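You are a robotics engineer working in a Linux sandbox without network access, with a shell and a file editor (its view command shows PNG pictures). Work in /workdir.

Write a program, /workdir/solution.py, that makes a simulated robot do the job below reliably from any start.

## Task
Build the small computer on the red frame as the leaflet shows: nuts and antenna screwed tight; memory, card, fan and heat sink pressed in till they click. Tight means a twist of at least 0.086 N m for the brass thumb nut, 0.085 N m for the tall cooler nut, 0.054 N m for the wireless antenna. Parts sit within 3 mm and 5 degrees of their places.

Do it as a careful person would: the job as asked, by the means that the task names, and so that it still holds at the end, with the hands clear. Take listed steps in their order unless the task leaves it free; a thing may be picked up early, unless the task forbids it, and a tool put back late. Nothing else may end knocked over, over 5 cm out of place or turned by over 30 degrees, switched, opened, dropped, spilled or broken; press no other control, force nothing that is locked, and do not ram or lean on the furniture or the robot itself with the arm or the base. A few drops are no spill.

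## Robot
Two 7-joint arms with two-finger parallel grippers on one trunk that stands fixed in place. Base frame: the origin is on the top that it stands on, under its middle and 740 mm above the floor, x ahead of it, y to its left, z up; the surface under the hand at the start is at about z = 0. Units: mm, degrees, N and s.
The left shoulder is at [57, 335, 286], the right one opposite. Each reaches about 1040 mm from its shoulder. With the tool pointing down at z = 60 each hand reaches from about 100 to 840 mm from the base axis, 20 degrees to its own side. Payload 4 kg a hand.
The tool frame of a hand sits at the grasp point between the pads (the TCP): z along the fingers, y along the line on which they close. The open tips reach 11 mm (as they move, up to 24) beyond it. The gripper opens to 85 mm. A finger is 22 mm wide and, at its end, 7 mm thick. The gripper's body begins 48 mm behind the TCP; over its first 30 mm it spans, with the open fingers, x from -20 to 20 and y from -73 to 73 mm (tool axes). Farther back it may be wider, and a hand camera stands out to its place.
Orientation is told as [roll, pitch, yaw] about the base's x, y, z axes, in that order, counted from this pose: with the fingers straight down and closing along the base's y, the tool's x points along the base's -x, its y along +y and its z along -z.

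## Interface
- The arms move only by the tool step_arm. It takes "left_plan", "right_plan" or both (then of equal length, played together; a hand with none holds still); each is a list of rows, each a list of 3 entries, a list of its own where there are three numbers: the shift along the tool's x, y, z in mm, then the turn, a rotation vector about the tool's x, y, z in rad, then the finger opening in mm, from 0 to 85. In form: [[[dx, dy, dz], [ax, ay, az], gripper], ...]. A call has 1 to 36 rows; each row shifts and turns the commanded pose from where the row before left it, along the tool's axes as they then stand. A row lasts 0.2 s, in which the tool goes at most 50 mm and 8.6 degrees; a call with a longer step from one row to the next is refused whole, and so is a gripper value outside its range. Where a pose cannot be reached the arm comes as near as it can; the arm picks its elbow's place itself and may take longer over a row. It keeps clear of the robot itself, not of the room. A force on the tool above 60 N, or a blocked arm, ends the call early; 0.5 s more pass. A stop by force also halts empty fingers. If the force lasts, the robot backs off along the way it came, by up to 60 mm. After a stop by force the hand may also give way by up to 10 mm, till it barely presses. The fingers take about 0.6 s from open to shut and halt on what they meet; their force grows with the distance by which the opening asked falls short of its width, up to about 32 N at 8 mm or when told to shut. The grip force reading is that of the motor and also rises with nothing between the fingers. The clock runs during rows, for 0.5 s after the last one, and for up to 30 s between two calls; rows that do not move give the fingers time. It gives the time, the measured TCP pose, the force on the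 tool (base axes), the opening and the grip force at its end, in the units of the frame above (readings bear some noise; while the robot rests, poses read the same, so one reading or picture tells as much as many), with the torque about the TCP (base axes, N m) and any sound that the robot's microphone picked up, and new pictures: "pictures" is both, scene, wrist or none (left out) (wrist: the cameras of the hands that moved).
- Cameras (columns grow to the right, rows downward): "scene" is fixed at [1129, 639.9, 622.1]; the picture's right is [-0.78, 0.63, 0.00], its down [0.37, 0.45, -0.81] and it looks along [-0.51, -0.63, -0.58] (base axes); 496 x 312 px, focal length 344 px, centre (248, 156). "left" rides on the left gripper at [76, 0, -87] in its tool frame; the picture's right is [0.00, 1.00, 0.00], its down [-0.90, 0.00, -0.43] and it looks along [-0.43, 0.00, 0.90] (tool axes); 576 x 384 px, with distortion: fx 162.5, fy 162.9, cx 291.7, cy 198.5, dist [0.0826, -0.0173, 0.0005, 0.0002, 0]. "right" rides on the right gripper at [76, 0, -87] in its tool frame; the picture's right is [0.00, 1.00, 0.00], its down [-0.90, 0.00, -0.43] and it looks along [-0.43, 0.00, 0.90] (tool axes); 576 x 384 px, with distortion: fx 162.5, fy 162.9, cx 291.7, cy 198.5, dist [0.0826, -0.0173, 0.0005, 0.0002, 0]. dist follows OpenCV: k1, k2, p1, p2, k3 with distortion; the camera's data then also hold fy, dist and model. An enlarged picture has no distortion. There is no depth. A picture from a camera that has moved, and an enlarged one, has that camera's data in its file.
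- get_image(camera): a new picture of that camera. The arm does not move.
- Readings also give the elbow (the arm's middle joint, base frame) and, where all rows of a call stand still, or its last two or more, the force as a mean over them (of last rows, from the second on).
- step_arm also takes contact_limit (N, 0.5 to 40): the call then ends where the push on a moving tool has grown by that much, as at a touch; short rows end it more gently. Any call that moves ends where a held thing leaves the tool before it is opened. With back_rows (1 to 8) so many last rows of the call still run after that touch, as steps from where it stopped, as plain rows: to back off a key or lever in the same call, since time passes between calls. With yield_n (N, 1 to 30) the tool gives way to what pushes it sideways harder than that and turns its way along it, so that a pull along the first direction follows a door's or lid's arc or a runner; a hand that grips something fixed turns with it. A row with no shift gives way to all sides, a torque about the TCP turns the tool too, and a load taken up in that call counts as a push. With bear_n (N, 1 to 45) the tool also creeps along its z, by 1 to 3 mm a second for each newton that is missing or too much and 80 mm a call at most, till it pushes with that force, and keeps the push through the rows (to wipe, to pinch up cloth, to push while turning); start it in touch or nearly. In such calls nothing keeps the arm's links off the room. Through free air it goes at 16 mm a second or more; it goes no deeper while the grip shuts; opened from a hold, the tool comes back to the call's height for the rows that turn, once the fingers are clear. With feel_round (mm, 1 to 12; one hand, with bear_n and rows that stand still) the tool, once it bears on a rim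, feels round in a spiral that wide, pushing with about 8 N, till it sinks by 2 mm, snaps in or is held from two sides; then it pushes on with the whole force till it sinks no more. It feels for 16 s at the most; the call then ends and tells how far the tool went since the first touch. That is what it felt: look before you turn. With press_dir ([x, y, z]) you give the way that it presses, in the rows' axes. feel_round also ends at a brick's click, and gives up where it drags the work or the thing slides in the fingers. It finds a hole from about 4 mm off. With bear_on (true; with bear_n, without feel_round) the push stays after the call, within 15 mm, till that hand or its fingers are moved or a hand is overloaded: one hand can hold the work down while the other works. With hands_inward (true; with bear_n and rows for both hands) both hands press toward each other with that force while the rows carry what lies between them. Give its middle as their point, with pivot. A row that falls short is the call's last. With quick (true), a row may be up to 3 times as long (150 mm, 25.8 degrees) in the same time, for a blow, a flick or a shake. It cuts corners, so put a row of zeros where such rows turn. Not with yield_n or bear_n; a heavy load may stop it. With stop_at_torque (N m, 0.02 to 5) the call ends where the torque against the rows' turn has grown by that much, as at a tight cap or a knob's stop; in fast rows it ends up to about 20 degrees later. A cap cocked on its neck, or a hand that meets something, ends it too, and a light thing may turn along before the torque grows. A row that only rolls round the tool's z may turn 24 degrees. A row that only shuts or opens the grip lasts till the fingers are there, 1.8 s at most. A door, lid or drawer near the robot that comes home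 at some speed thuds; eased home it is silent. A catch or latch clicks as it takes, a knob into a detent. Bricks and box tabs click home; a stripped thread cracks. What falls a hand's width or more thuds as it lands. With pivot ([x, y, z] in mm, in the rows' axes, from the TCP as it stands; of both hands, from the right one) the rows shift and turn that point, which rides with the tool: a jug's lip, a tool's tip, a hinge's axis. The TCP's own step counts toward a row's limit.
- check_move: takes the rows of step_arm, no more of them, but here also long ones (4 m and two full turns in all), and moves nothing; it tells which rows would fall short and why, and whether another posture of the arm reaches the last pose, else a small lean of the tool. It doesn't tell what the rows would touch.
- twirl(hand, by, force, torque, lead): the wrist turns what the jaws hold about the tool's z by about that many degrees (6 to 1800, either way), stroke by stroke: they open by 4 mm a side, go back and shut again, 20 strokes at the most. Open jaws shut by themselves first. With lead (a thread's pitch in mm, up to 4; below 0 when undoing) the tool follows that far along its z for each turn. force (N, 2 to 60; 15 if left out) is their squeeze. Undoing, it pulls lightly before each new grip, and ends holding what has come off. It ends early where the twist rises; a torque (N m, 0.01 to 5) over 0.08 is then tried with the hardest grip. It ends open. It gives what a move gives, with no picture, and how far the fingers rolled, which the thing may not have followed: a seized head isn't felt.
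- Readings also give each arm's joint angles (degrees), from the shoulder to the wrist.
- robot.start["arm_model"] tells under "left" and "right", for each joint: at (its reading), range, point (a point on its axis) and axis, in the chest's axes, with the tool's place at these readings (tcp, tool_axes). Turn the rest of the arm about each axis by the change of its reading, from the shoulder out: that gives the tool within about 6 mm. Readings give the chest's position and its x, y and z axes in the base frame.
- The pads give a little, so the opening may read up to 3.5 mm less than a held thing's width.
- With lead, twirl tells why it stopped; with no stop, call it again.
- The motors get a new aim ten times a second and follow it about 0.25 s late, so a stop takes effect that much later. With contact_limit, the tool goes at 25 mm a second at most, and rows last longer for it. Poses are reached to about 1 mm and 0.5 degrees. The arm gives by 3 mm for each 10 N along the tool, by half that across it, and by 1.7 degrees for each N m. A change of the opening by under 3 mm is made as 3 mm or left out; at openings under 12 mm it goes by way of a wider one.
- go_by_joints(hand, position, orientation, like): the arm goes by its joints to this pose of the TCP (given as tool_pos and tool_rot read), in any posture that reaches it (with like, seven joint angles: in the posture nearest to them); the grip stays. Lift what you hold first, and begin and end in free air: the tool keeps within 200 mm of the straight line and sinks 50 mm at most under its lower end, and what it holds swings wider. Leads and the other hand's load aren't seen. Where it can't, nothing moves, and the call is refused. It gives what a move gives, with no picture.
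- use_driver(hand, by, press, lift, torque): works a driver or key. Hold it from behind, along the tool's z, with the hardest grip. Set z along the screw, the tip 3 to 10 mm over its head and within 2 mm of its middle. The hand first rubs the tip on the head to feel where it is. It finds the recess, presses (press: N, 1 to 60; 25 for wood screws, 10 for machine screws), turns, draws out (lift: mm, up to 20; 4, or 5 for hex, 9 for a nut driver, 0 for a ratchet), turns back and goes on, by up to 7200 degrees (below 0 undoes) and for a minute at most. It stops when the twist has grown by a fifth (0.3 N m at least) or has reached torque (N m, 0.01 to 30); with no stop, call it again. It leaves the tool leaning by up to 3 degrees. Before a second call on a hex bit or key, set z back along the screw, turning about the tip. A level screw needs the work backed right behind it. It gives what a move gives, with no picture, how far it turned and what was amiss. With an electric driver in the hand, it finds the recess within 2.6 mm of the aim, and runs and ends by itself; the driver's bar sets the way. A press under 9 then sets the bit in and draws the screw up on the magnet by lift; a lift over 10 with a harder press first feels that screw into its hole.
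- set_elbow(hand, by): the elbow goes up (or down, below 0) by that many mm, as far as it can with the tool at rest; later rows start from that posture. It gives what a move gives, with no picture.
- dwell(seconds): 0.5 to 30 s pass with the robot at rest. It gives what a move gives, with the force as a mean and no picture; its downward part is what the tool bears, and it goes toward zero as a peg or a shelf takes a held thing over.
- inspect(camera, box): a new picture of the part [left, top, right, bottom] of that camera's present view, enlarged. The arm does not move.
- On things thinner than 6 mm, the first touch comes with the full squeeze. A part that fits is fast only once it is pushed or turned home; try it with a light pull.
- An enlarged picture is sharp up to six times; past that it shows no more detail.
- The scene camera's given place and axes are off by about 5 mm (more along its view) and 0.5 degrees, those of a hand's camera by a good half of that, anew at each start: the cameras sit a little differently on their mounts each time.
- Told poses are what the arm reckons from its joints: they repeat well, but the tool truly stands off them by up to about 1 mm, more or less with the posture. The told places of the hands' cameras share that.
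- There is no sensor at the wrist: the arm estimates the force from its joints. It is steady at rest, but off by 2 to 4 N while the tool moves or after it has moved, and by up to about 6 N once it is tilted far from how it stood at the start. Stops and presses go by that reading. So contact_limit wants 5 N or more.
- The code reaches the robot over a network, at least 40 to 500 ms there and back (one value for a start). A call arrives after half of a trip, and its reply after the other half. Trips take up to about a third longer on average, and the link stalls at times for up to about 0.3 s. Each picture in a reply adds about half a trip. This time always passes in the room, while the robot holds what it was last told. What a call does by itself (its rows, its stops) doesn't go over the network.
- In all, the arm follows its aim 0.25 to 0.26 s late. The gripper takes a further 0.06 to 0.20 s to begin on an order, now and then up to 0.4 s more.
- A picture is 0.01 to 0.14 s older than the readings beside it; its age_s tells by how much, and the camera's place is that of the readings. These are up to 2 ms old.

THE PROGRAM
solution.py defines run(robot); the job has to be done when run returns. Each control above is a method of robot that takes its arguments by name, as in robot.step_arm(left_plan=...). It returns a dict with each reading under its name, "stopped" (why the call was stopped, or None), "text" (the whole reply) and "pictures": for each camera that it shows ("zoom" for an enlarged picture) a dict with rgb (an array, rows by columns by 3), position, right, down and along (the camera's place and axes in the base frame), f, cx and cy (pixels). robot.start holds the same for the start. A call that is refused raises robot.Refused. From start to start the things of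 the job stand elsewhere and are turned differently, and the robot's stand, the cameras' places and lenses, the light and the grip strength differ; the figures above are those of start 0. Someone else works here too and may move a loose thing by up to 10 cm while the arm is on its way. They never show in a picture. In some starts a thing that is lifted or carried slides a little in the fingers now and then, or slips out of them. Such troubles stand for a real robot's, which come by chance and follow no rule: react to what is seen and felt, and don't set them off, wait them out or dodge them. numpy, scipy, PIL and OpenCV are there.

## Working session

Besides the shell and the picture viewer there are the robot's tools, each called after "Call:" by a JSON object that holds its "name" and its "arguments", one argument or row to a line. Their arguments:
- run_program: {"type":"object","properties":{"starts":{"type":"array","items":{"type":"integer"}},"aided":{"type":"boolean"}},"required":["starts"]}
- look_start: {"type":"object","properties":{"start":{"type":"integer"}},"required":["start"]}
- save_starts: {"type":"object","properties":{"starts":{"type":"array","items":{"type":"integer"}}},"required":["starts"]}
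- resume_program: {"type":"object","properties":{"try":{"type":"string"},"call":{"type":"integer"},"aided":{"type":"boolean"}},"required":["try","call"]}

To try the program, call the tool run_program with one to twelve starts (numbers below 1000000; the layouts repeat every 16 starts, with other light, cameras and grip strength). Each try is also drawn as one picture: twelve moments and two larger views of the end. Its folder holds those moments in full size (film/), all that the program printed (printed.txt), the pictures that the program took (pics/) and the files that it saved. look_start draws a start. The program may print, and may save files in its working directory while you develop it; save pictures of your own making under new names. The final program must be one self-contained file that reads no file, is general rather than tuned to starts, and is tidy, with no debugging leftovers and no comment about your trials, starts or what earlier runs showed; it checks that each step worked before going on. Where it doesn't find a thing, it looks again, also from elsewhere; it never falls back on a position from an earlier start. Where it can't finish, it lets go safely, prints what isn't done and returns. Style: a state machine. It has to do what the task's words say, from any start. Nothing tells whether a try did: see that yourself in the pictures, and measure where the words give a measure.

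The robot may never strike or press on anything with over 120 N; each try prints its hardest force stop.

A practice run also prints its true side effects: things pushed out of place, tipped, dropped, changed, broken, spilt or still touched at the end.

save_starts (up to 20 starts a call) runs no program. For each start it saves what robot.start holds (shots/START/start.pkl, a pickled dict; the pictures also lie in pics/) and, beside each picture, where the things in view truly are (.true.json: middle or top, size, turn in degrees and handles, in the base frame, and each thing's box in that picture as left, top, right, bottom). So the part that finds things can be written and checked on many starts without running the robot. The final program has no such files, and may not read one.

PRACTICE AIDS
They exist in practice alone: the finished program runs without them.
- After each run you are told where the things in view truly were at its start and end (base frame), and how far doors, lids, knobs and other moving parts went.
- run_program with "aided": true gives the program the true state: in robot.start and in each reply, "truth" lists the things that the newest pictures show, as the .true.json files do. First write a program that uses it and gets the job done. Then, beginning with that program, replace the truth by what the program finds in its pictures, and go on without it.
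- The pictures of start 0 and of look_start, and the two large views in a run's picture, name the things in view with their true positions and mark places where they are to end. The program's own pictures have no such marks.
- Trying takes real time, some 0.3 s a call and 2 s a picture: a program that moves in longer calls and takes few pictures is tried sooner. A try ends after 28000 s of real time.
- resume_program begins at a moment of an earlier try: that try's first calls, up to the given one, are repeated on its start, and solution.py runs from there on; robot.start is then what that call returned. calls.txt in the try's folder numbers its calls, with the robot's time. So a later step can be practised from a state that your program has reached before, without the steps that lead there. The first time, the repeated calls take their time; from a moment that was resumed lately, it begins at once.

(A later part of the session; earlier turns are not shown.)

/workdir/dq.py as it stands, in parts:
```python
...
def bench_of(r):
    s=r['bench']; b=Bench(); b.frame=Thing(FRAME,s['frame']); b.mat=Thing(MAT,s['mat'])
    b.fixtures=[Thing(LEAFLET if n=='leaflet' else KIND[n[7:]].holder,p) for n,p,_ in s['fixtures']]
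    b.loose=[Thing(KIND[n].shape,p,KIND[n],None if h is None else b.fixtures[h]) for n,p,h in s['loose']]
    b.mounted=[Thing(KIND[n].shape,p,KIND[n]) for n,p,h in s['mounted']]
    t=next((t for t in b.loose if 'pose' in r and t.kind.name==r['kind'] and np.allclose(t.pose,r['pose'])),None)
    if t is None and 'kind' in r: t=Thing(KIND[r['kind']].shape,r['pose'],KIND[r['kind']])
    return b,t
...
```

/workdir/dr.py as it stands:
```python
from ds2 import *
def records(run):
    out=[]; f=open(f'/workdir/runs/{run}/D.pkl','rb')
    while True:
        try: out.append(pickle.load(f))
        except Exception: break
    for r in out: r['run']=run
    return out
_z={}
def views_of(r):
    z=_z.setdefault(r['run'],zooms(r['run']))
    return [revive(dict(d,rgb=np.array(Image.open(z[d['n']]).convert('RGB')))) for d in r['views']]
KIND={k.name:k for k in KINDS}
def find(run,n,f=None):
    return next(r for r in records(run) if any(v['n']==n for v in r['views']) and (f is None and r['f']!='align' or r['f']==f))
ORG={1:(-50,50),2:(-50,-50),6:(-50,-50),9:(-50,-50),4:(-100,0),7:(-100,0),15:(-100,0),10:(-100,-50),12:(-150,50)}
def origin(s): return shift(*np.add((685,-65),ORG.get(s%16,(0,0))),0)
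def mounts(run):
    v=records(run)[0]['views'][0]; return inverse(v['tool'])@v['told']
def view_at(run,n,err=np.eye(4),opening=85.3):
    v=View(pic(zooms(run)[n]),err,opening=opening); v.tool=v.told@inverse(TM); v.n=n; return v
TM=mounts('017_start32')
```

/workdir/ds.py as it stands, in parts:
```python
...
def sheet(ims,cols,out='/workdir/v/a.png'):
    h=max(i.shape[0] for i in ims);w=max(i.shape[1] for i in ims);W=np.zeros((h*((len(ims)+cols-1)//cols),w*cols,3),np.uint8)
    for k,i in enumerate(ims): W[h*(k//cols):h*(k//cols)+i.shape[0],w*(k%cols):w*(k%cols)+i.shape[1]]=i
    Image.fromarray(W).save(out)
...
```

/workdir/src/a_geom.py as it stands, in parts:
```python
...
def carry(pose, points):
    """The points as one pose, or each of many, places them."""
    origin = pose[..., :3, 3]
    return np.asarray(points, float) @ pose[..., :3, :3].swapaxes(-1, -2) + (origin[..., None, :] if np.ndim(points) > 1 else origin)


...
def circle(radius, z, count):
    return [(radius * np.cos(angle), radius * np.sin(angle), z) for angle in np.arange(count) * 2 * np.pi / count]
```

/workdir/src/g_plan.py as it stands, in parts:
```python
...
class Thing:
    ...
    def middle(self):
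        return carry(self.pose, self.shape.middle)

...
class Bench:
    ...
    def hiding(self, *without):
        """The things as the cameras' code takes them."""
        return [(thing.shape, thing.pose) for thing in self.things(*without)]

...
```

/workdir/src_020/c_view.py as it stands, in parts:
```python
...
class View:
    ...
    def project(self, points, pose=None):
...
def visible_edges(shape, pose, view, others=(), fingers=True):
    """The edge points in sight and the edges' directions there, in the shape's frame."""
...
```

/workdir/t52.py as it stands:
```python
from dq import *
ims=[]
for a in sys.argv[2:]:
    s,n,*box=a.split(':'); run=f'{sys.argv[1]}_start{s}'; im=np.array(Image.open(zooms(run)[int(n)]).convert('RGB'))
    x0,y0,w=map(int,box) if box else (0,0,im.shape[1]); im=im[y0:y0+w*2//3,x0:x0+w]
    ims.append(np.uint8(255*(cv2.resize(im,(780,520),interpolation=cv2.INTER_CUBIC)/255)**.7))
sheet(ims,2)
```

View /workdir/v/a.png

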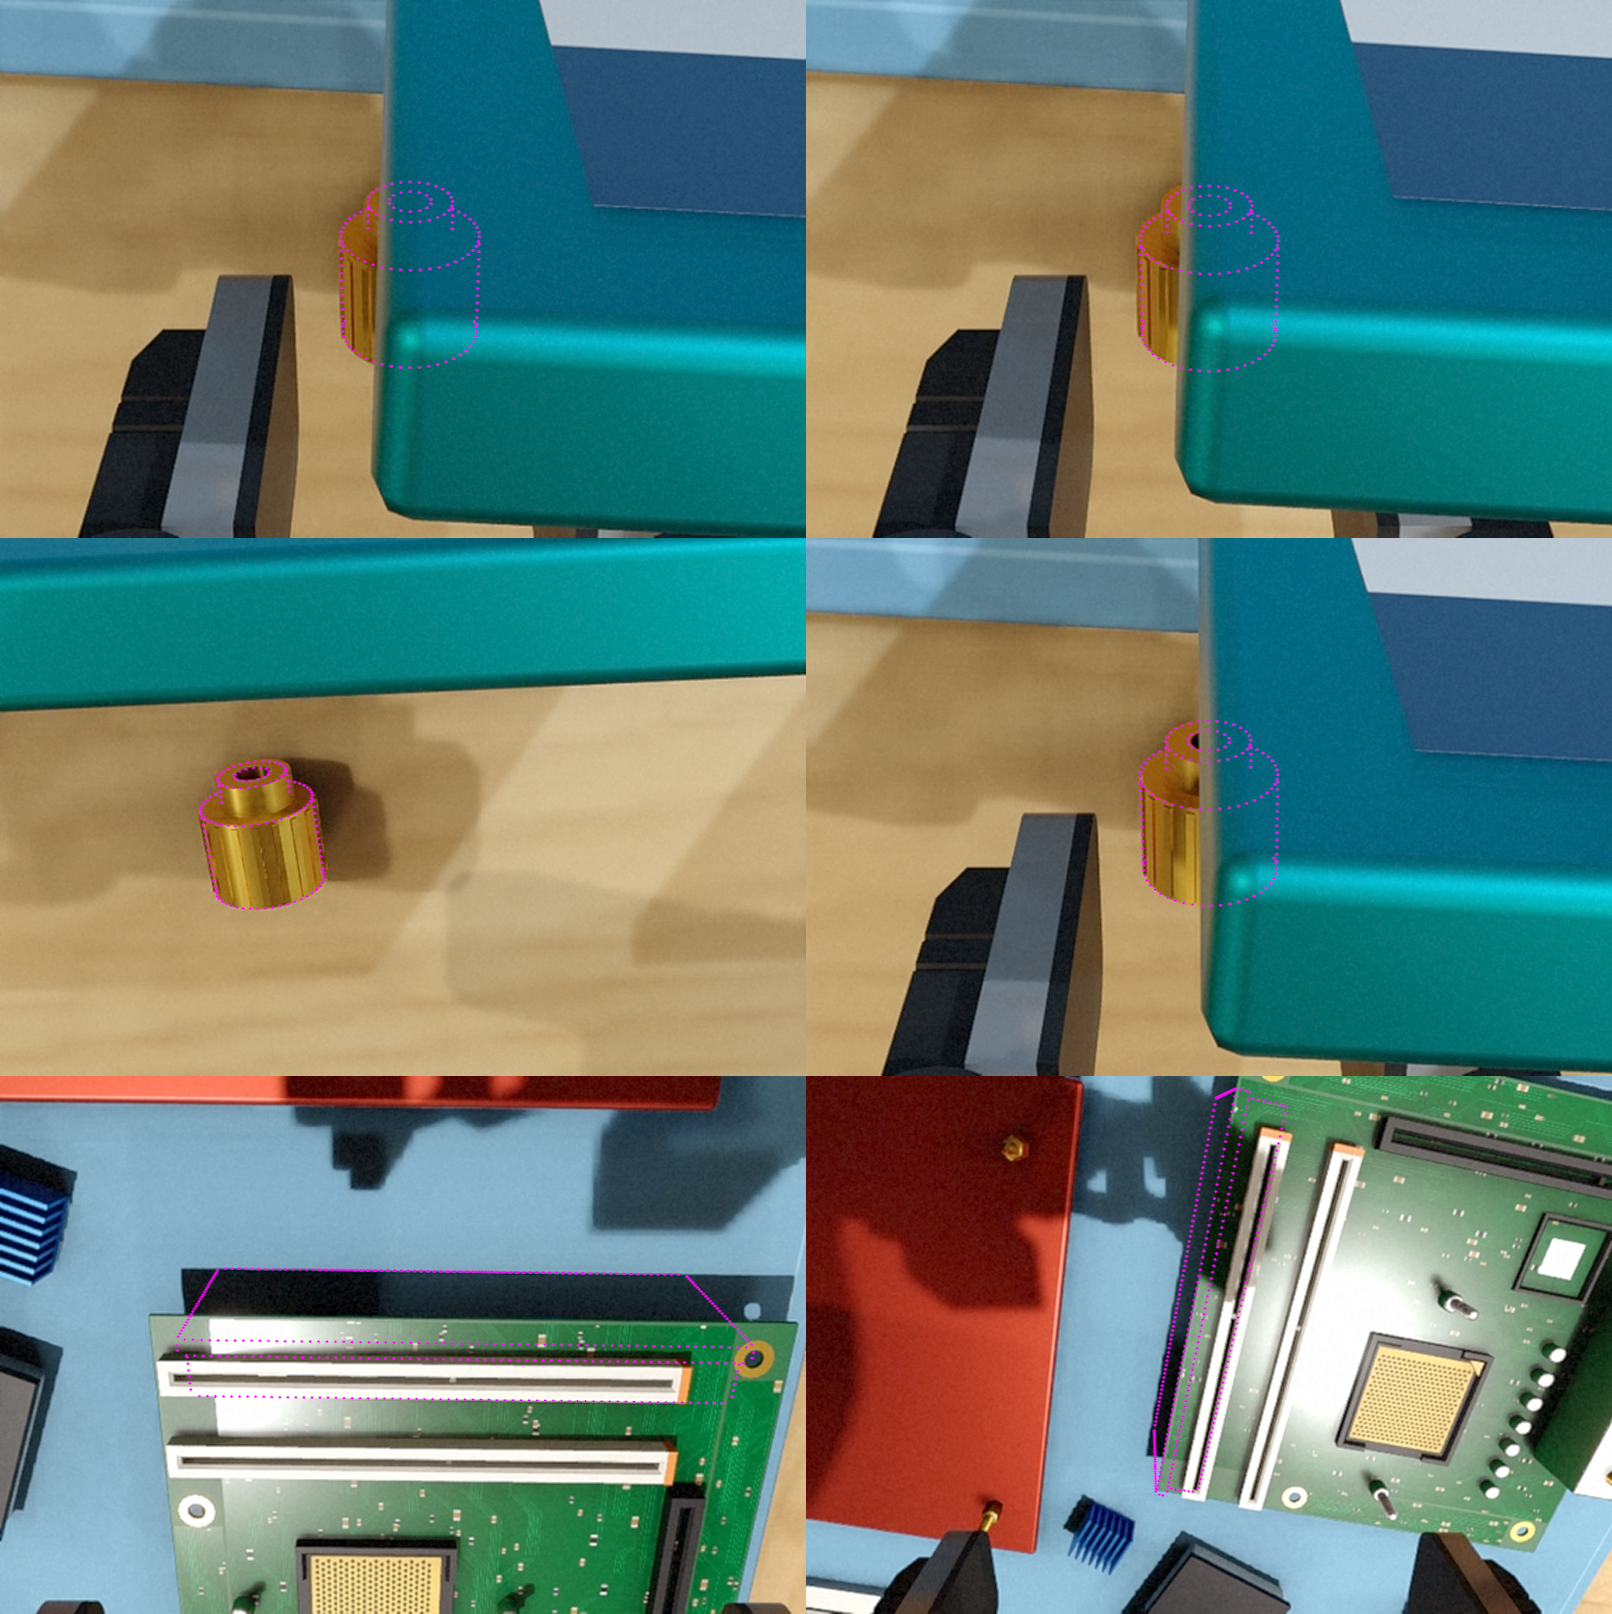

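```bash
cd /workdir && grep -h "ALIGN" runs/020_start*/log.txt | awk '{print $2, $6}' | sort | uniq -c | awk '{printf "%s:%s x%s  ",$2,$3,$1}'; echo; grep -B6 "ALIGN False" runs/020_start73/log.txt | cut -c1-200 | head -50; grep "ALIGN False" runs/020_start*/log.txt | cut -c1-160; grep -n "def frozen" -A8 *.py | head -30; grep -n "def revive" -A6 *.py | head
```

```text
False:0.19 x1  False:0.26 x1  False:0.33 x1  False:0.34 x2  False:0.39 x1  False:0.43 x1  False:0.44 x1  True:0.21 x1  True:0.22 x2  True:0.23 x1  True:0.24 x1  True:0.28 x1  True:0.29 x1  True:0.30 x1  True:0.31 x1  True:0.32 x1  True:0.36 x1  True:0.38 x1  True:0.41 x1  True:0.42 x1  True:0.43 x2  True:0.46 x3  True:0.48 x4  True:0.49 x2  True:0.50 x1  True:0.51 x3  True:0.52 x4  True:0.53 x5  True:0.54 x1  True:0.55 x2  True:0.56 x6  True:0.57 x6  True:0.58 x6  True:0.59 x4  True:0.60 x6  True:0.61 x2  True:0.62 x7  True:0.63 x5  True:0.64 x6  True:0.65 x9  True:0.66 x8  True:0.67 x12  True:0.68 x7  True:0.69 x8  True:0.70 x10  True:0.71 x11  True:0.72 x18  True:0.73 x14  True:0.74 x17  True:0.75 x24  True:0.76 x15  True:0.77 x23  True:0.78 x22  True:0.79 x24  True:0.80 x28  True:0.81 x31  True:0.82 x30  True:0.83 x35  True:0.84 x26  True:0.85 x10  True:0.86 x19  True:0.87 x17  True:0.88 x19  True:0.89 x19  True:0.90 x16  True:0.91 x8  True:0.92 x4  True:0.93 x5  True:0.95 x1  
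== carry drive t1532 real 2092
== line_up drive t1532 real 2092
#572 t1534 step_ l 2  [490.1, 254.9, 169.1] [-0.1, -0.3, -179.8] F [-0.8, 1.0, -1.3] w 70.0 J7 16.4 
#573 t1538 step_ l 17  [676.7, 32.1, 156.4] [-0.1, 0.3, 179.7] F [-0.4, 1.1, -0.4] w 70.0 J7 -13.9 
#574 t1538 inspect left [168, 136, 407, 295]
  FOLLOW pic 171 slid 0.3 0.3  err [-0.8 -0.9] foot -1.0 yaw -0.2 tilt 0/0
  ALIGN False pic 171 sup 0.19 by [0. 0. 0.] frame [ 634.9 -115.7    0.5   -0. ] err [-0.7 -0.2] foot +0.5 yaw +0.0 tilt 0/0
--
  ALIGN True pic 172 sup 0.86 by [-0.1  0.1 -0.3] frame [ 634.8 -115.6    0.2   -0.1] err [-0.8 -0.1] foot +0.2 yaw -0.1 tilt 0/0
== carry drive t1544 real 2104
== line_up drive t1544 real 2104
#578 t1549 step_ l 19  [677.1, 32.7, 155.8] [0.1, -0.1, 179.6] F [-0.6, 0.6, 1.2] w 70.0 J7 -14.1 
#579 t1549 inspect left [168, 136, 407, 295]
  FOLLOW pic 173 slid 0.1 0.1  err [-0.9 -0.9] foot -1.5 yaw -0.3 tilt 0/0
  ALIGN False pic 173 sup 0.34 by [-0. -0.  0.] frame [ 634.8 -115.6    0.2   -0.1] err [-0.8 -0.1] foot +0.2 yaw -0.1 tilt 0/0
--
  ALIGN True pic 174 sup 0.87 by [ 0.1  0.  -0.1] frame [ 634.8 -115.6    0.1   -0.2] err [-0.8 -0.1] foot +0.1 yaw -0.1 tilt 0/0
== carry drive t1555 real 2116
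== line_up drive t1555 real 2116
#583 t1561 step_ l 19  [678.0, 32.5, 155.7] [0.0, -0.3, 179.8] F [-1.7, 0.7, 0.0] w 70.0 J7 -14.2 
#584 t1561 inspect left [168, 135, 407, 295]
  FOLLOW pic 175 slid 0.1 0.1  err [-1.  -0.9] foot -1.4 yaw -0.2 tilt 0/0
  ALIGN False pic 175 sup 0.39 by [ 0. -0.  0.] frame [ 634.8 -115.6    0.1   -0.2] err [-0.8 -0.1] foot +0.1 yaw -0.1 tilt 0/0
--
  ALIGN True pic 176 sup 0.86 by [-0.1 -0.1 -0.2] frame [ 634.8 -115.7   -0.1   -0.2] err [-0.8 -0.2] foot -0.1 yaw -0.1 tilt 0/0
== carry drive t1567 real 2128
== line_up drive t1567 real 2128
#588 t1572 step_ l 19  [677.7, 32.5, 155.8] [0.1, -0.3, 179.8] F [-1.2, 0.5, -0.5] w 70.0 J7 -14.4 
#589 t1572 inspect left [168, 135, 407, 295]
  FOLLOW pic 177 slid 0.0 0.0  err [-1.3 -0.8] foot -1.5 yaw -0.1 tilt 0/0
  ALIGN False pic 177 sup 0.26 by [ 0.  0. -0.] frame [ 634.8 -115.7   -0.1   -0.2] err [-0.8 -0.2] foot -0.1 yaw -0.1 tilt 0/0
--
  ALIGN True pic 178 sup 0.87 by [-0.1 -0.1 -0.2] frame [ 634.7 -115.8   -0.3   -0.2] err [-0.9 -0.3] foot -0.3 yaw -0.1 tilt 0/0
== carry drive t1578 real 2140
== line_up drive t1578 real 2140
#593 t1583 step_ l 19  [676.9, 32.6, 155.3] [-0.2, -0.2, 179.5] F [-2.6, 0.1, 0.0] w 70.0 J7 -13.8 
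#594 t1583 inspect left [168, 136, 407, 295]
  FOLLOW pic 179 slid 0.3 0.3  err [-1.2 -0.5] foot -1.1 yaw +0.6 tilt 0/0
  ALIGN False pic 179 sup 0.34 by [ 0.  0. -0.] frame [ 634.7 -115.8   -0.3   -0.2] err [-0.9 -0.3] foot -0.3 yaw -0.1 tilt 0/0
--
  ALIGN True pic 180 sup 0.87 by [-0.2  0.1 -0.2] frame [ 634.6 -115.6   -0.4   -0.2] err [-1.  -0.2] foot -0.4 yaw -0.1 tilt 0/0
== carry drive t1589 real 2152
== line_up drive t1589 real 2153
#598 t1594 step_ l 19  [677.4, 32.4, 156.0] [-0.2, -0.4, 179.6] F [-1.6, 1.7, 1.6] w 70.0 J7 -14.3 
#599 t1594 inspect left [168, 135, 407, 295]
  FOLLOW pic 181 slid 0.2 0.0  err [-0.8 -0.6] foot -1.3 yaw -0.3 tilt 0/0
  ALIGN False pic 181 sup 0.33 by [0. 0. 0.] frame [ 634.6 -115.6   -0.4   -0.2] err [-1.  -0.2] foot -0.4 yaw -0.1 tilt 0/0
runs/020_start72/log.txt:  ALIGN False pic 358 sup 0.43 by [ 0. -0.  0.] frame [685.9 -64.8   0.1  -0. ] err [-0.1 -0.8] foot +0.1 yaw +0.4 tilt 0/0
runs/020_start72/log.txt:  ALIGN False pic 361 sup 0.44 by [-0.  0.  0.] frame [686.5 -64.7   0.    0.3] err [ 0.5 -0.7] foot +0.0 yaw +0.7 tilt 0/0
runs/020_start73/log.txt:  ALIGN False pic 171 sup 0.19 by [0. 0. 0.] frame [ 634.9 -115.7    0.5   -0. ] err [-0.7 -0.2] foot +0.5 yaw +0.0 tilt 0/0
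runs/020_start73/log.txt:  ALIGN False pic 173 sup 0.34 by [-0. -0.  0.] frame [ 634.8 -115.6    0.2   -0.1] err [-0.8 -0.1] foot +0.2 yaw -0.1 tilt 0/0
runs/020_start73/log.txt:  ALIGN False pic 175 sup 0.39 by [ 0. -0.  0.] frame [ 634.8 -115.6    0.1   -0.2] err [-0.8 -0.1] foot +0.1 yaw -0.1 tilt 0/0
runs/020_start73/log.txt:  ALIGN False pic 177 sup 0.26 by [ 0.  0. -0.] frame [ 634.8 -115.7   -0.1   -0.2] err [-0.8 -0.2] foot -0.1 yaw -0.1 tilt 0/0
runs/020_start73/log.txt:  ALIGN False pic 179 sup 0.34 by [ 0.  0. -0.] frame [ 634.7 -115.8   -0.3   -0.2] err [-0.9 -0.3] foot -0.3 yaw -0.1 tilt 0/0
runs/020_start73/log.txt:  ALIGN False pic 181 sup 0.33 by [0. 0. 0.] frame [ 634.6 -115.6   -0.4   -0.2] err [-1.  -0.2] foot -0.4 yaw -0.1 tilt 0/0
dev_head.py:31:def frozen(v): return {k:x for k,x in v.__dict__.items() if k not in('smooth','hsv','edges')}
dev_head.py-32-def true_error(w,thing,pose=None):
dev_head.py-33-    pose=thing.pose if pose is None else pose; m=carry(pose,thing.shape.middle)
dev_head.py-34-    ts=[t for t in w.truth if TRUE_NAMES.get(thing.kind,'~') in t['name']]
dev_head.py-35-    if not ts: return 'no truth'
dev_head.py-36-    t=min(ts,key=lambda t:np.linalg.norm(m-t['centre'])); n=thing.kind.turns
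dev_head.py-37-    yaw=wrapped((heading(pose[:3,0])-t['yaw']+90)*n)/n if n else 0
dev_head.py-38-    return 'err %s foot %+.1f yaw %+.1f tilt %.0f/%.0f'%((m-t['centre'])[:2],thing.shape.heights(pose)[0]-t['foot_top_z'][0],yaw,angle_between(pose[:3,2],Z),t['tilt'])
dev_head.py-39-def dump_bench(b):
ds.py:5:def revive(d,mount=None):
ds.py-6-    v=View.__new__(View); v.tones=None; v.__dict__.update({k:x for k,x in d.items() if x is not None or k=='tool'})
ds.py-7-    if mount is not None: v.pose=v.told@mount
ds.py-8-    v.eye=v.pose[:3,3]
ds.py-9-    return v
ds.py-10-SETS={int(f.split('start')[1].split('/')[0]):f for f in sorted(glob.glob('/workdir/runs/*/C.pkl'))}
ds.py-11-def load(s): return pickle.load(open(SETS[s],'rb'))
```

```bash
cd /workdir && cat src/c_view.py | sed -n 1,190p; sed -n 1,30p src/b_shapes.py
```

```text
# --------------------------------------------------------------------------
# Pictures, and fitting shapes to them.
# --------------------------------------------------------------------------

class View:
    """One picture with its camera; for a hand's camera also the hand's pose and opening."""

    def __init__(self, picture, mount=np.eye(4), tones=None, tool=None, opening=85.0):
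        self.rgb = picture['rgb']
        self.height, self.width = self.rgb.shape[:2]
        self.focal = np.array([picture['f'], picture.get('fy', picture['f'])])
        self.centre = np.array([picture['cx'], picture['cy']]) - 0.5
        self.bend = np.asarray(picture.get('dist', np.zeros(5)), float)
        self.told = axes_pose(picture['position'], picture['down'], picture['along'])
        self.pose = self.told @ mount
        self.tones, self.tool, self.opening = tones, tool, opening
        self.eye = self.pose[:3, 3]

    @cached_property
    def smooth(self):
        return smoothed(self.rgb)

    @cached_property
    def hsv(self):
        rgb = cv2.GaussianBlur(self.rgb, (0, 0), 0.8)
        return cv2.split(cv2.cvtColor(rgb if self.tones is None else cv2.LUT(rgb, self.tones), cv2.COLOR_RGB2HSV_FULL))

    @cached_property
    def edges(self):
        return edge_map(smoothed(self.rgb))

    def project(self, points, pose=None):
        pose = self.pose if pose is None else pose
        x, y, z = pose[:3, :3].T.astype(points.dtype) @ points.reshape(-1, 3).T - (pose[:3, 3] @ pose[:3, :3]).astype(points.dtype)[:, None]
        flat = np.array([x, y]) / np.maximum(z, 1)
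        if self.bend.any():
            square = np.minimum((flat ** 2).sum(0), 4)
            flat = flat * (1 + self.bend[0] * square + self.bend[1] * square ** 2)
        flat *= self.focal[:, None].astype(flat.dtype)
        flat += self.centre[:, None].astype(flat.dtype)
        return flat.T.reshape(*points.shape[:-1], 2)

    def on_level(self, pixels, z):
        """Where the lines of sight through these pixels meet the level z."""
        flat = bent = (np.asarray(pixels, float) - self.centre) / self.focal
        for _ in range(8 * self.bend.any()):
            square = np.minimum((flat ** 2).sum(-1, keepdims=True), 4.0)
            flat = bent / (1 + self.bend[0] * square + self.bend[1] * square ** 2)
        rays = np.concatenate([flat, np.ones_like(flat[..., :1])], -1) @ self.pose[:3, :3].T
        return self.eye + rays * (z - self.eye[2]) / np.minimum(rays[..., 2:], -1e-3)

    def scale(self, point):
        """Pixels per mm at a point."""
        return self.focal[0] / max((point - self.eye) @ self.pose[:3, 2], 20.0)

    def holds(self, pixels, border=3):
        u, v = pixels[..., 0], pixels[..., 1]
        return (u > border) & (v > border) & (u < self.width - 1 - border) & (v < self.height - 1 - border)

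    def frames(self, points, border=3):
        return self.holds(self.project(points), border)

    def sees(self, points, others=(), fingers=True):
        """Which points lie in the picture with neither the hand nor the other things in front."""
        clear = self.frames(points)
        if self.tool is not None and fingers:
            clear[clear] = ~piercing(self.tool, np.vstack(finger_solids(self.opening)), points[clear], self.eye, -0.8)
        for shape, pose in others:
            clear[clear] = ~piercing(pose, shape.solids, points[clear], self.eye, -0.3)
        return clear

    def soft_maps(self, tints, blur):
        """The maps of these colours, one under the other, and that of the edges, blurred by so many pixels and
        shrunk to suit; also the factor by which they are shrunk."""
        shrink = 2 ** int(np.log2(max(blur / 1.1, 1)))

        def soft(image, sigma):
            small = cv2.resize(image, None, fx=1 / shrink, fy=1 / shrink, interpolation=cv2.INTER_AREA)
            return cv2.GaussianBlur(small, (0, 0), max(sigma / shrink, 0.3))

        return np.vstack([soft(tint_map(self.hsv, name), 0.6 * blur) for name in tints]), soft(self.edges, blur), shrink


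def smoothed(rgb):
    return cv2.GaussianBlur(rgb.astype(np.float32), (0, 0), 0.8)


def sample(image, pixels):
    """Interpolated values of an image at pixels given in an array of any shape."""
    rows = np.ascontiguousarray(pixels, np.float32).reshape(len(pixels), -1, 2)
    values = [cv2.remap(image, part, None, cv2.INTER_LINEAR, borderMode=cv2.BORDER_REPLICATE)
              for part in np.array_split(rows, len(rows) // 30000 + 1)]
    return np.concatenate(values).reshape(*pixels.shape[:-1], *image.shape[2:])


def visible_edges(shape, pose, view, others=(), fingers=True):
    """The edge points in sight and the edges' directions there, in the shape's frame."""
    points, tangents = shape.edges(carry(inverse(pose), view.eye))
    placed = carry(pose, points)
    keep = view.sees(placed, others, fingers)
    keep[keep] = ~piercing(pose, shape.solids, placed[keep], view.eye)
    return np.array([points[keep], tangents[keep]])


def edge_profiles(view, pixels, normals, reach):
    """The steps in colour along each normal, at every half pixel: their offsets, sizes and clearness."""
    offsets = np.arange(-np.ceil(reach) - 1.5, np.ceil(reach) + 1.6, 0.5)
    along = normals[:, ::-1] * (1, -1)
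    spots = (pixels[:, None, None] + offsets[None, :, None, None] * normals[:, None, None]
             + np.array([-1.5, 0, 1.5])[None, None, :, None] * along[:, None, None])
    colours = sample(view.smooth, spots).mean(2)
    size = np.linalg.norm(colours[:, 2:] - colours[:, :-2], axis=2)
    return offsets[1:-1], size, np.tanh(size / (7 + 0.07 * colours[:, 1:-1].mean(2)))


def match_edges(view, pixels, normals, reach):
    """For each point, how far along its normal the likeliest edge lies, and how clear that edge is."""
    offsets, size, clear = edge_profiles(view, pixels, normals, reach)
    before, here, after = size[:, :-2], size[:, 1:-1], size[:, 2:]
    peak = (here >= before) & (here > after)
    merit = peak * clear[:, 1:-1] * here ** 0.3 * np.exp(-(offsets[1:-1] / reach) ** 2)
    rows, best = np.arange(len(pixels)), merit.argmax(1)
    a, b, c = before[rows, best], here[rows, best], after[rows, best]
    fine = np.clip(0.25 * (a - c) / np.minimum(a - 2 * b + c, -1e-6), -0.5, 0.5)
    return offsets[1:-1][best] + fine, clear[:, 1:-1][rows, best] * peak[rows, best]


@dataclass
class Sighting:
    """A shape in a picture. place(x) gives the shape's pose and the camera's pose for the unknowns x."""
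    shape: Shape
    view: View
    place: object
    others: tuple = ()
    fingers: bool = True


def adjust(sightings, sigma, reaches):
    """Moves the unknowns (prior: zero, give or take sigma) till the shapes' edges lie on the pictures' edges.

    Returns the unknowns and the share of the visible edges that found support.
    """
    sigma = np.asarray(sigma, float)
    x, support = np.zeros(len(sigma)), 0.0
    for reach in reaches:
        slopes, misses, weights, limits = [], [], [], []
        for item in sightings:
            pose, camera = item.place(x)
            seen_as = item.view.pose @ inverse(camera) @ pose
            points, tangents = visible_edges(item.shape, seen_as, item.view, item.others, item.fingers)
            if len(points) < 4:
                continue
            pixels, onward = item.view.project(carry(seen_as, [points, points + 0.1 * tangents]))
            normals = unit(onward - pixels)[:, ::-1] * (1, -1)
            limit = max(1.5, reach * item.view.scale(carry(seen_as, points.mean(0))))
            miss, weight = match_edges(item.view, pixels, normals, limit)
            moved = [item.place(x + 0.01 * axis) for axis in np.eye(len(x))]
            slopes.append(np.column_stack([
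                ((item.view.project(carry(p, points), c) - pixels) * normals).sum(1) / 0.01 for p, c in moved]))
            misses.append(miss)
            weights.append(weight ** 2)
            limits.append(np.full(len(miss), limit))
        if not misses:
            return x, 0.0
        slope, miss, weight, limit = (np.concatenate(v) for v in (slopes, misses, weights, limits))
        step = np.zeros(len(x))
        for _ in range(6):
            trust = 0.3 * weight / (1 + ((miss - slope @ step) / (0.4 * limit)) ** 2) ** 2
            step = np.linalg.solve(slope.T @ (slope * trust[:, None]) + np.diag(sigma ** -2),
                                   slope.T @ (trust * miss) - x / sigma ** 2)
        x = x + step
        support = np.mean((np.abs(miss - slope @ step) < 0.8 * limit) & (weight > 0.15))
    return x, support


def fit(shape, pose, views, sigma, others=(), reaches=(2.0, 1.4, 1.0, 0.7, 0.5, 0.4), axes=np.eye(4)):
    """The pose near this one that suits the pictures best, and its share of supported edges; sigma counts along the axes."""
    local = inverse(axes) @ pose @ shift(shape.middle)

    def placed(x):
        return axes @ nudged(local, x) @ shift(-shape.middle)

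    x, support = adjust([Sighting(shape, view, lambda x, view=view: (placed(x), view.pose), others) for view in views], sigma, reaches)
    return placed(x), support


# --------------------------------------------------------------------------
# The things. Each shape has its origin at the middle of its foot, and the axes that it has in the finished computer.
# --------------------------------------------------------------------------

MAT_TOP = 6.0
PLATE_TOP = 14.0
BOARD_SEAT = 24.0
POSTS = ((-75, -75), (75, 75), (75, -75), (-77, 27))


def frame_shape():
    """The red frame; its origin is on the table, under the middle of the motherboard's place."""
    shape = Shape(3.0)
    shape.solid((-99, 99), (-94, 194), (MAT_TOP, PLATE_TOP))
    shape.square((-99.1, 99.1), (-94, 194), PLATE_TOP)
    shape.paint('red', (-99, 99), (-94, 194), (PLATE_TOP, PLATE_TOP), 12)
    for xs, ys in (((-108, -104), (-94, 194)), ((104, 108), (-94, 194)), ((-99, 99), (-103, -99)), ((-99, 99), (199, 203))):
        shape.paint('mat', xs, ys, (MAT_TOP, MAT_TOP), 8)
    shape.well(span(-42, 107.2), span(148, 61.2), (PLATE_TOP, 21.5), span(-42, 101.2), span(148, 55.2), 'black')
    for x in (42, 82):
        shape.well(span(x, 14), span(148, 77), (PLATE_TOP, 34), span(x, 8.1), span(148, 71.1), 'black')
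    shape.spacing = 1.0
    for index, (x, y) in enumerate(POSTS):
        shape.rod(x, y, (PLATE_TOP, BOARD_SEAT - 0.3), 3.25, rims=(1,))
        shape.rod(x, y, (BOARD_SEAT, 34.0 if index < 2 else 27.5), 2.0 if index < 2 else 1.8, rims=(1,))
    return shape
```

```bash
cd /workdir && cat > t72.py <<'EOF'
from dq import *
ims=[]
for a in sys.argv[2:]:
    s,n=a.split(':'); run=f'{sys.argv[1]}_start{s}'; r=find(run,int(n),'align'); v=[v for v in views_of(r) if v.n==int(n)][0]; b,_=bench_of(r)
    im=np.ascontiguousarray(np.uint8(255*(cv2.resize(v.rgb,None,fx=1.35,fy=1.35)/255)**.7)); k=0
    for t in [b.frame,*b.mounted[:1]]:
        p=visible_edges(t.shape,t.pose,v,b.hiding(t))[0]; k+=len(p)
        for x,y in (v.project(carry(t.pose,p))+.5)*1.35: cv2.circle(im,(int(x),int(y)),1,(0,255,255),-1)
    ims.append(im); print(a,r['ok'],k,[(t.kind.name,t.middle.round()) for t in b.loose])
sheet(ims,2)
EOF
OMP_NUM_THREADS=1 python3 t72.py 020 73:171 72:358
```

```text
73:171 False 528 [('power supply', array([700., 250.,  25.])), ('drive', array([677.,  32., 115.]))]
72:358 False 624 [('power supply', array([676., 329.,  25.])), ('drive', array([728.,  84.,  90.]))]
```

View /workdir/v/a.png

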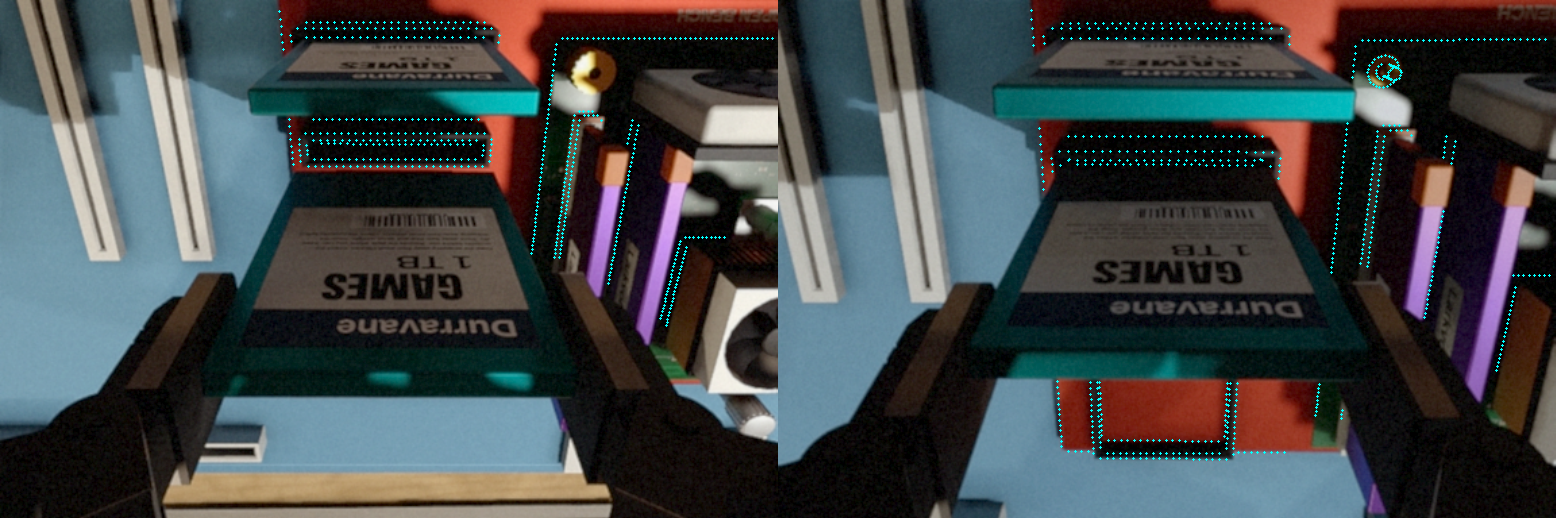

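```bash
cd /workdir && for f in runs/018_start*/log.txt runs/020_start*/log.txt; do grep -B2 -A12 "set_back.*slipped" $f | grep -E "^==|MATCH|left the tool|^#.* w [0-9]\.[0-9] " | cut -c1-170 | awk -v f=$f '{print substr(f,6,11), $0}' | grep -v recover | grep -v "== locate\|== pick\|== carry" | head -12; done | cut -c1-190
```

```text
018_start50 #80 t156 step_ r 18  [633.0, -174.0, 180.9] [5.1, -4.0, -122.3] F [-0.6, 1.0, 0.4] w 0.0 J7 25.4 stops so far: 1 | stopped in row 9 (right hand): the held thing left the 
018_start50 == set_back motherboard t156 real 357 it slipped out of the fingers
018_start50   MATCH motherboard False pic 47 -0.50 [ 570.2 -136.4   45.9] err [-89.8 115.6] foot +8.0 yaw +55.7 tilt 7/9
018_start53 == seat processor t646 real 1655
018_start53 #240 t648 step_ l 2  [660.5, -68.4, 62.0] [-0.2, 4.5, 89.7] F [0.9, 0.4, 0.4] w 0.0 J7 62.5 stopped in row 2 (left hand): the held thing left the tool
018_start53 == set_back processor t648 real 1659 it slipped out of the fingers
018_start53   MATCH processor True pic 91 0.66 [645.4 -67.9  34.4] err [-0.6  1.1] foot +0.4 yaw -0.1 tilt 0/0
018_start53 == seat processor t721 real 1819
018_start53 #285 t723 step_ r 2  [659.9, -69.9, 61.5] [-0.1, 0.5, -90.1] F [-1.0, -0.9, -0.2] w 0.0 J7 56.1 stopped in row 2 (right hand): the held thing left the tool
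018_start53 == set_back processor t723 real 1822 it slipped out of the fingers
018_start53   MATCH processor True pic 106 0.63 [655.8 -70.   33. ] err [-0.2  1. ] foot -0.8 yaw -0.5 tilt 4/4
018_start54 == line_up tall cooler nut t759 real 1844
018_start54 #264 t761 step_ r 15  [526.8, -33.8, 129.5] [-0.2, -0.3, -179.1] F [1.2, -1.0, 0.1] w 0.0 J7 -45.2 stopped in row 6 (right hand): the held thing left the tool
018_start54 == set_back tall cooler nut t761 real 1848 it slipped out of the fingers
018_start54   MATCH tall cooler nut True pic 101 0.55 [501.9 -16.   24.4] err [-0.1  0. ] foot +0.2 yaw +0.0 tilt 0/0
018_start59 == line_up processor t662 real 1700
018_start59 #231 t666 step_ r 12  [660.7, -68.5, 88.4] [-0.3, 0.1, -90.2] F [-1.1, 2.0, -1.0] w 0.0 J7 56.6 stopped in row 12 (right hand): the held thing left the tool
018_start59 == set_back processor t666 real 1709 it slipped out of the fingers
018_start59   MATCH processor True pic 89 0.71 [657.1 -51.9  34.8] err [0.1 0.1] foot +0.8 yaw +0.2 tilt 0/0
018_start59 == line_up processor t684 real 1754
018_start59 #245 t685 step_ r 4  [660.5, -70.1, 88.5] [-0.1, 0.1, -89.7] F [-0.6, 1.2, 0.6] w 0.0 J7 57.3 stopped in row 4 (right hand): the held thing left the tool
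018_start59 == set_back processor t685 real 1757 it slipped out of the fingers
018_start59   MATCH processor True pic 94 0.66 [656.8 -63.1  33.6] err [-0.2  0.9] foot -0.2 yaw -0.5 tilt 4/4
018_start61 #167 t320 step_ r 24  [625.6, -96.5, 163.5] [-0.7, 0.9, 177.5] F [-0.4, -1.7, 0.6] w 0.0 J7 -27.0 heard: thud | stopped in row 9 (right hand): the held thing left the too
018_start61 == set_back brass thumb nut t320 real 774 it slipped out of the fingers
018_start61   MATCH brass thumb nut True pic 77 0.61 [ 621.8 -118.6   38.6] err [-0.2  0.4] foot +0.6 yaw +0.0 tilt 0/0
018_start61 == line_up tall cooler nut t823 real 2167
018_start61 #390 t825 step_ l 18  [584.5, 21.1, 149.5] [0.8, 7.8, 83.6] F [0.5, 0.2, -0.8] w 0.0 J7 64.4 heard: thud | stopped in row 7 (left hand): the held thing left the tool
018_start61 == set_back tall cooler nut t825 real 2172 it slipped out of the fingers
018_start61   MATCH tall cooler nut True pic 145 0.61 [567.5  30.5  24.4] err [0.5 0.5] foot +0.2 yaw +0.0 tilt 0/0
020_start67 #258 t735 step_ l 25  [705.8, 101.0, 110.2] [-0.9, 5.2, 90.5] F [0.1, -0.5, 0.7] w 0.0 J7 78.2 stopped in row 15 (left hand): the held thing left the tool
020_start67 == set_back processor t735 real 1093 it slipped out of the fingers
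020_start67   MATCH processor False pic 91 -0.41 [706.2  98.4  17.9] err [-11.8 -37.6] foot +8.6 yaw -3.4 tilt 1/42
020_start67 #835 t2152 step_ l 20  [655.4, 192.3, 199.7] [-0.3, 0.1, 154.0] F [1.4, 0.4, -0.9] w 0.0 J7 14.5 heard: thud | stopped in row 11 (left hand): the held thing left the tool
020_start67 == set_back power supply t2152 real 2693 it slipped out of the fingers
020_start67   MATCH power supply False pic 333 0.20 [655.6 192.3  26. ] err [  1.6 -39.7] foot +0.0 yaw +10.0 tilt 0/6
020_start68 #232 t640 step_ l 25  [561.7, -70.9, 87.7] [-0.2, -0.5, 89.9] F [-2.5, -0.9, 0.8] w 0.0 J7 42.4 stopped in row 25 (left hand): the held thing left the tool
020_start68 == set_back processor t640 real 923 it slipped out of the fingers
020_start68   MATCH processor True pic 82 0.84 [554.5 -67.7  33.5] err [0.5 0.3] foot -0.0 yaw +0.6 tilt 4/5
020_start69 #261 t654 step_ l 20  [661.5, -67.7, 87.7] [-0.2, 4.7, 90.0] F [0.1, 0.0, -0.3] w 0.0 J7 58.7 stopped in row 20 (left hand): the held thing left the tool
020_start69 == set_back processor t654 real 924 it slipped out of the fingers
020_start69   MATCH processor True pic 89 0.78 [666.6 -57.5  34.6] err [0.6 0.5] foot +0.5 yaw -0.2 tilt 6/6
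020_start72 #871 t2067 step_ l 4 {'contact_limit': 22} [679.9, 329.0, 69.8] [0.5, 0.2, -113.2] F [-1.7, 1.2, 1.1] w 0.0 J7 -58.2 stopped in row 4 (left hand): the held thing left the
020_start72 == set_back power supply t2067 real 2498 it slipped out of the fingers
020_start72   MATCH power supply True pic 371 0.89 [676.1 328.5  25.4] err [ 0.1 -0.5] foot -0.4 yaw -0.2 tilt 0/0
020_start73 #246 t646 step_ l 4 {'contact_limit': 22} [730.3, 321.8, 59.6] [0.1, 5.2, 90.2] F [-1.0, 0.2, 1.8] w 0.0 J7 86.6 stopped in row 4 (left hand): the held thing left the too
020_start73 == set_back processor t646 real 920 it slipped out of the fingers
020_start73   MATCH processor True pic 87 0.91 [728.2 319.3  19.7] err [-0.8 -0.7] foot +0.7 yaw +0.1 tilt 0/0
020_start74 #74 t154 step_ r 15  [584.5, -188.8, 103.0] [-0.2, 0.0, 179.9] F [-1.0, 0.0, -0.6] w 0.0 J7 -16.7 stopped in row 15 (right hand): the held thing left the tool
020_start74 == set_back motherboard t154 real 263 it slipped out of the fingers
020_start74   MATCH motherboard True pic 45 0.94 [ 584.7 -120.3   53. ] err [-0.3 -0.3] foot +0.4 yaw -0.1 tilt 3/3
020_start74 #235 t701 step_ l 25  [625.1, 124.6, 109.5] [-0.1, 0.0, 88.9] F [-1.1, 1.8, 1.0] w 0.0 J7 77.5 stopped in row 11 (left hand): the held thing left the tool
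020_start74 == set_back processor t701 real 1021 it slipped out of the fingers
020_start74   MATCH processor False pic 84 -0.12 [625.3 124.4  23.1] err [-12.7 -24.6] foot +15.1 yaw +178.9 tilt 0/155
020_start77 #110 t195 step_ l 4 {'contact_limit': 22} [487.8, 316.2, 48.9] [-0.2, 0.2, 175.1] F [-0.7, 0.2, 0.0] w 0.0 J7 -8.5 stopped in row 4 (left hand): the held thing left the t
020_start77 == set_back brass thumb nut t195 real 344 it slipped out of the fingers
020_start77   MATCH brass thumb nut True pic 58 0.42 [485.6 335.1   6.2] err [-0.4  0.1] foot +2.1 yaw +0.0 tilt 90/90
020_start78 == line_up processor t644 real 926
020_start78 #244 t646 step_ l 3  [620.0, 294.6, 127.8] [-0.1, 4.9, 90.2] F [0.7, -0.1, 0.3] w 0.0 J7 93.5 stopped in row 3 (left hand): the held thing left the tool
020_start78 == set_back processor t646 real 928 it slipped out of the fingers
020_start78   MATCH processor True pic 86 1.04 [606.1 291.8   9.3] err [ 0.1 -0.2] foot +0.3 yaw -0.1 tilt 0/0
```

```bash
cd /workdir && OMP_NUM_THREADS=1 python3 t52.py 020 74:84 74:88; sed -n 78,98p src/b_shapes.py;  sed -n 113,215p src/b_shapes.py
```

```text
def tall_nut_shape():
    shape = Shape(1.0)
    shape.rod(0, 0, (0, 20.3), 5.5, rims=(0,))
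    shape.rod(0, 0, (20.3, 35.6), 7.0, rims=(0,))
    shape.ring(36.5 * Z, 6.5)
    shape.solid((-4.5, 4.5), (-4.5, 4.5), (30, 36.5))
    for radius in (1.5, 3.2, 4.8):
        shape.dab('steel', circle(radius, 36.5, 8))
    return shape


def antenna_shape():
    shape = Shape(1.2)
    shape.rod(0, 0, (0, 9.3), 6.05)
    shape.rod(0, 0, (9.3, 31.3), 6.05, 'black', rims=(1,))
    shape.rod(0, 0, (31.3, 54.5), 4.6, 'black', rims=(1,))
    shape.solid((-2, 2), (-2, 2), (54, 58))
    shape.dab('black', circle(1.5, 58, 6))
    return shape




def heat_sink_shape():
    shape = Shape(1.2)
    shape.solid((-11, 11), (-11, 11), (0, 17))
    shape.square((-11, 11), (-11, 11), 0)
    for y in np.linspace(-10.45, 10.45, 7):
        shape.square((-11, 11), span(y, 1.1), 17)
        for x, face in itertools.product((-11, 11), span(y, 1.1)):
            shape.line((x, face, 0 if abs(face) > 10.5 else 8), (x, face, 17))
    for side in (-1, 1):
        shape.paint('blue', (-11, 11), (11 * side,) * 2, (0, 17))
        shape.paint('blue', (11 * side,) * 2, (-11, 11), (0, 17))
    for z in (0, 17):
        shape.paint('blue', (-11, 11), (-11, 11), (z, z))
    return shape


def cooler_shape():
    shape, sides = Shape(1.5), span(0, 53.9)
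    shape.box(sides, sides, (4, 22))
    shape.well(sides, sides, (22, 26), span(0, 49.9), span(0, 49.9))
    shape.paint('copper', (-23, 23), (-23, 23), (22, 22), 6)
    for y in np.linspace(-23.4, 23.4, 16):
        for side in (-0.6, 0.6):
            shape.line((-8, y + side, 22), (8, y + side, 22))
    for side in (-1, 1):
        shape.box(sorted((20 * side, 46.75 * side)), (-8.8, 8.8), (0, 2.7), foot=False)
        shape.ring(np.array([40 * side, 0, 2.7]), 2.8)
        shape.dab('pale', [(x * side, y, 2.7) for x in (32, 38, 44) for y in (-6, 6)])
        shape.paint('black', (-25, 25), (26.9 * side,) * 2, (23, 25), 5)
    shape.solid((-20, 20), (-20, 20), (0, 4))
    return shape


def fan_shape():
    shape = Shape(1.5)
    shape.box((-25, 25), (-25, 25), (0, 15))
    shape.ring(15 * Z, 23.4)
    for radius in (5, 12, 17):
        shape.dab('black', circle(radius, 15, 12))
    for x, y in itertools.product((-1, 1), repeat=2):
        shape.dab('pale', [(a * x, b * y, 15) for a, b in ((22, 22), (19, 19), (22.5, 15), (15, 22.5), (22, 19), (19, 22))])
    return shape


def memory_shape():
    shape = Shape(2.0)
    shape.box((-66.5, 66.5), (-3.1, 3.1), (13, 37.2), foot=False)
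    shape.solid((-66.5, 66.5), (-3.1, 3.1), (6, 14))
    shape.solid((-64, 64), (-0.7, 0.7), (0, 6))
    shape.box((54.4, 66.6), (-3.4, 3.4), (29.4, 37.6))
    shape.paint('purple', (-65, 52), (0, 0), (37.2, 37.2), 3)
    shape.paint('orange', (56, 65), (-1, 1), (37.6, 37.6), 1.2)
    for side in (-1, 1):
        shape.panel(1, 3.1 * side, (-40.4, 20.8), (11.7, 24.1))
        for xs in ((-65, -43), (24, 52)):
            shape.paint('purple', xs, (3.1 * side,) * 2, (14, 34), 9)
        shape.paint('orange', (57, 64), (3.4 * side,) * 2, (31, 36), 1.5)
    return shape


def card_shape():
    shape = Shape(2.0)
    shape.box((-8, -4), (-67.8, 67.8), (7.3, 64), 'black')
    shape.box((-4, 8), (-66.5, 66.5), (8, 60.7))
    shape.paint('pale', (0, 6), (-64, 64), (60.7, 60.7), 3)
    for y in (-32, 32):
        shape.ring(np.array([8, y, 33]), 23.3, (Y, Z))
        shape.paint('black', (8, 8), span(y, 26), span(33, 26), 7)
    for y in (-61, 0, 61):
        shape.paint('pale', (8, 8), span(y, 6), (12, 56), 5)
    shape.solid((-5.8, -4.2), (-41.5, 41.5), (0, 7.3))
    shape.outline([(-5.81, -41.5, 7), (-5.81, -41.5, 0), (-5.81, 41.5, 0), (-5.81, 41.5, 7)])
    for x in (-5.8, -4.2):
        shape.paint('brass', (x, x), (-26, 40), (1, 3), 1.5)
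    return shape


def drive_shape():
    shape = Shape(2.5)
    shape.box((-3.2, 3.2), (-34.7, 34.7), (22, 99.8), foot=False)
    shape.solid((-3.2, 3.2), (-34.7, 34.7), (0, 23))
    shape.paint('teal', (-1.5, 1.5), (-33, 33), (99.8, 99.8), 2)
    for side in (-1, 1):
        shape.panel(0, 3.2 * side, (-29.5, 29.5), (29.9, 80.2))
        shape.paint('teal', (0, 0), (34.7 * side,) * 2, (20, 98), 4)
        shape.paint('teal', (3.2 * side,) * 2, (-33, 33), (14, 27), 6)
        shape.paint('grey', (3.2 * side,) * 2, (-26, 26), (40, 56), 8)
    return shape


def supply_shape():
    shape = Shape(2.0)
    shape.box((-49.6, 49.6), (-26.6, 26.6), (0, 39.6))
    for side in (-1, 1):
        shape.panel(1, 26.6 * side, (-35, 35), (14.2, 26.7))
        shape.paint('pale', (-48, 48), span(23.5 * side, 2), (39.6, 39.6), 4)
        shape.paint('pale', span(46 * side, 2), (-22, 22), (39.6, 39.6), 4)
    shape.paint('grey', (-38, 38), (-17, 17), (39.6, 39.6), 8)
    return shape
```

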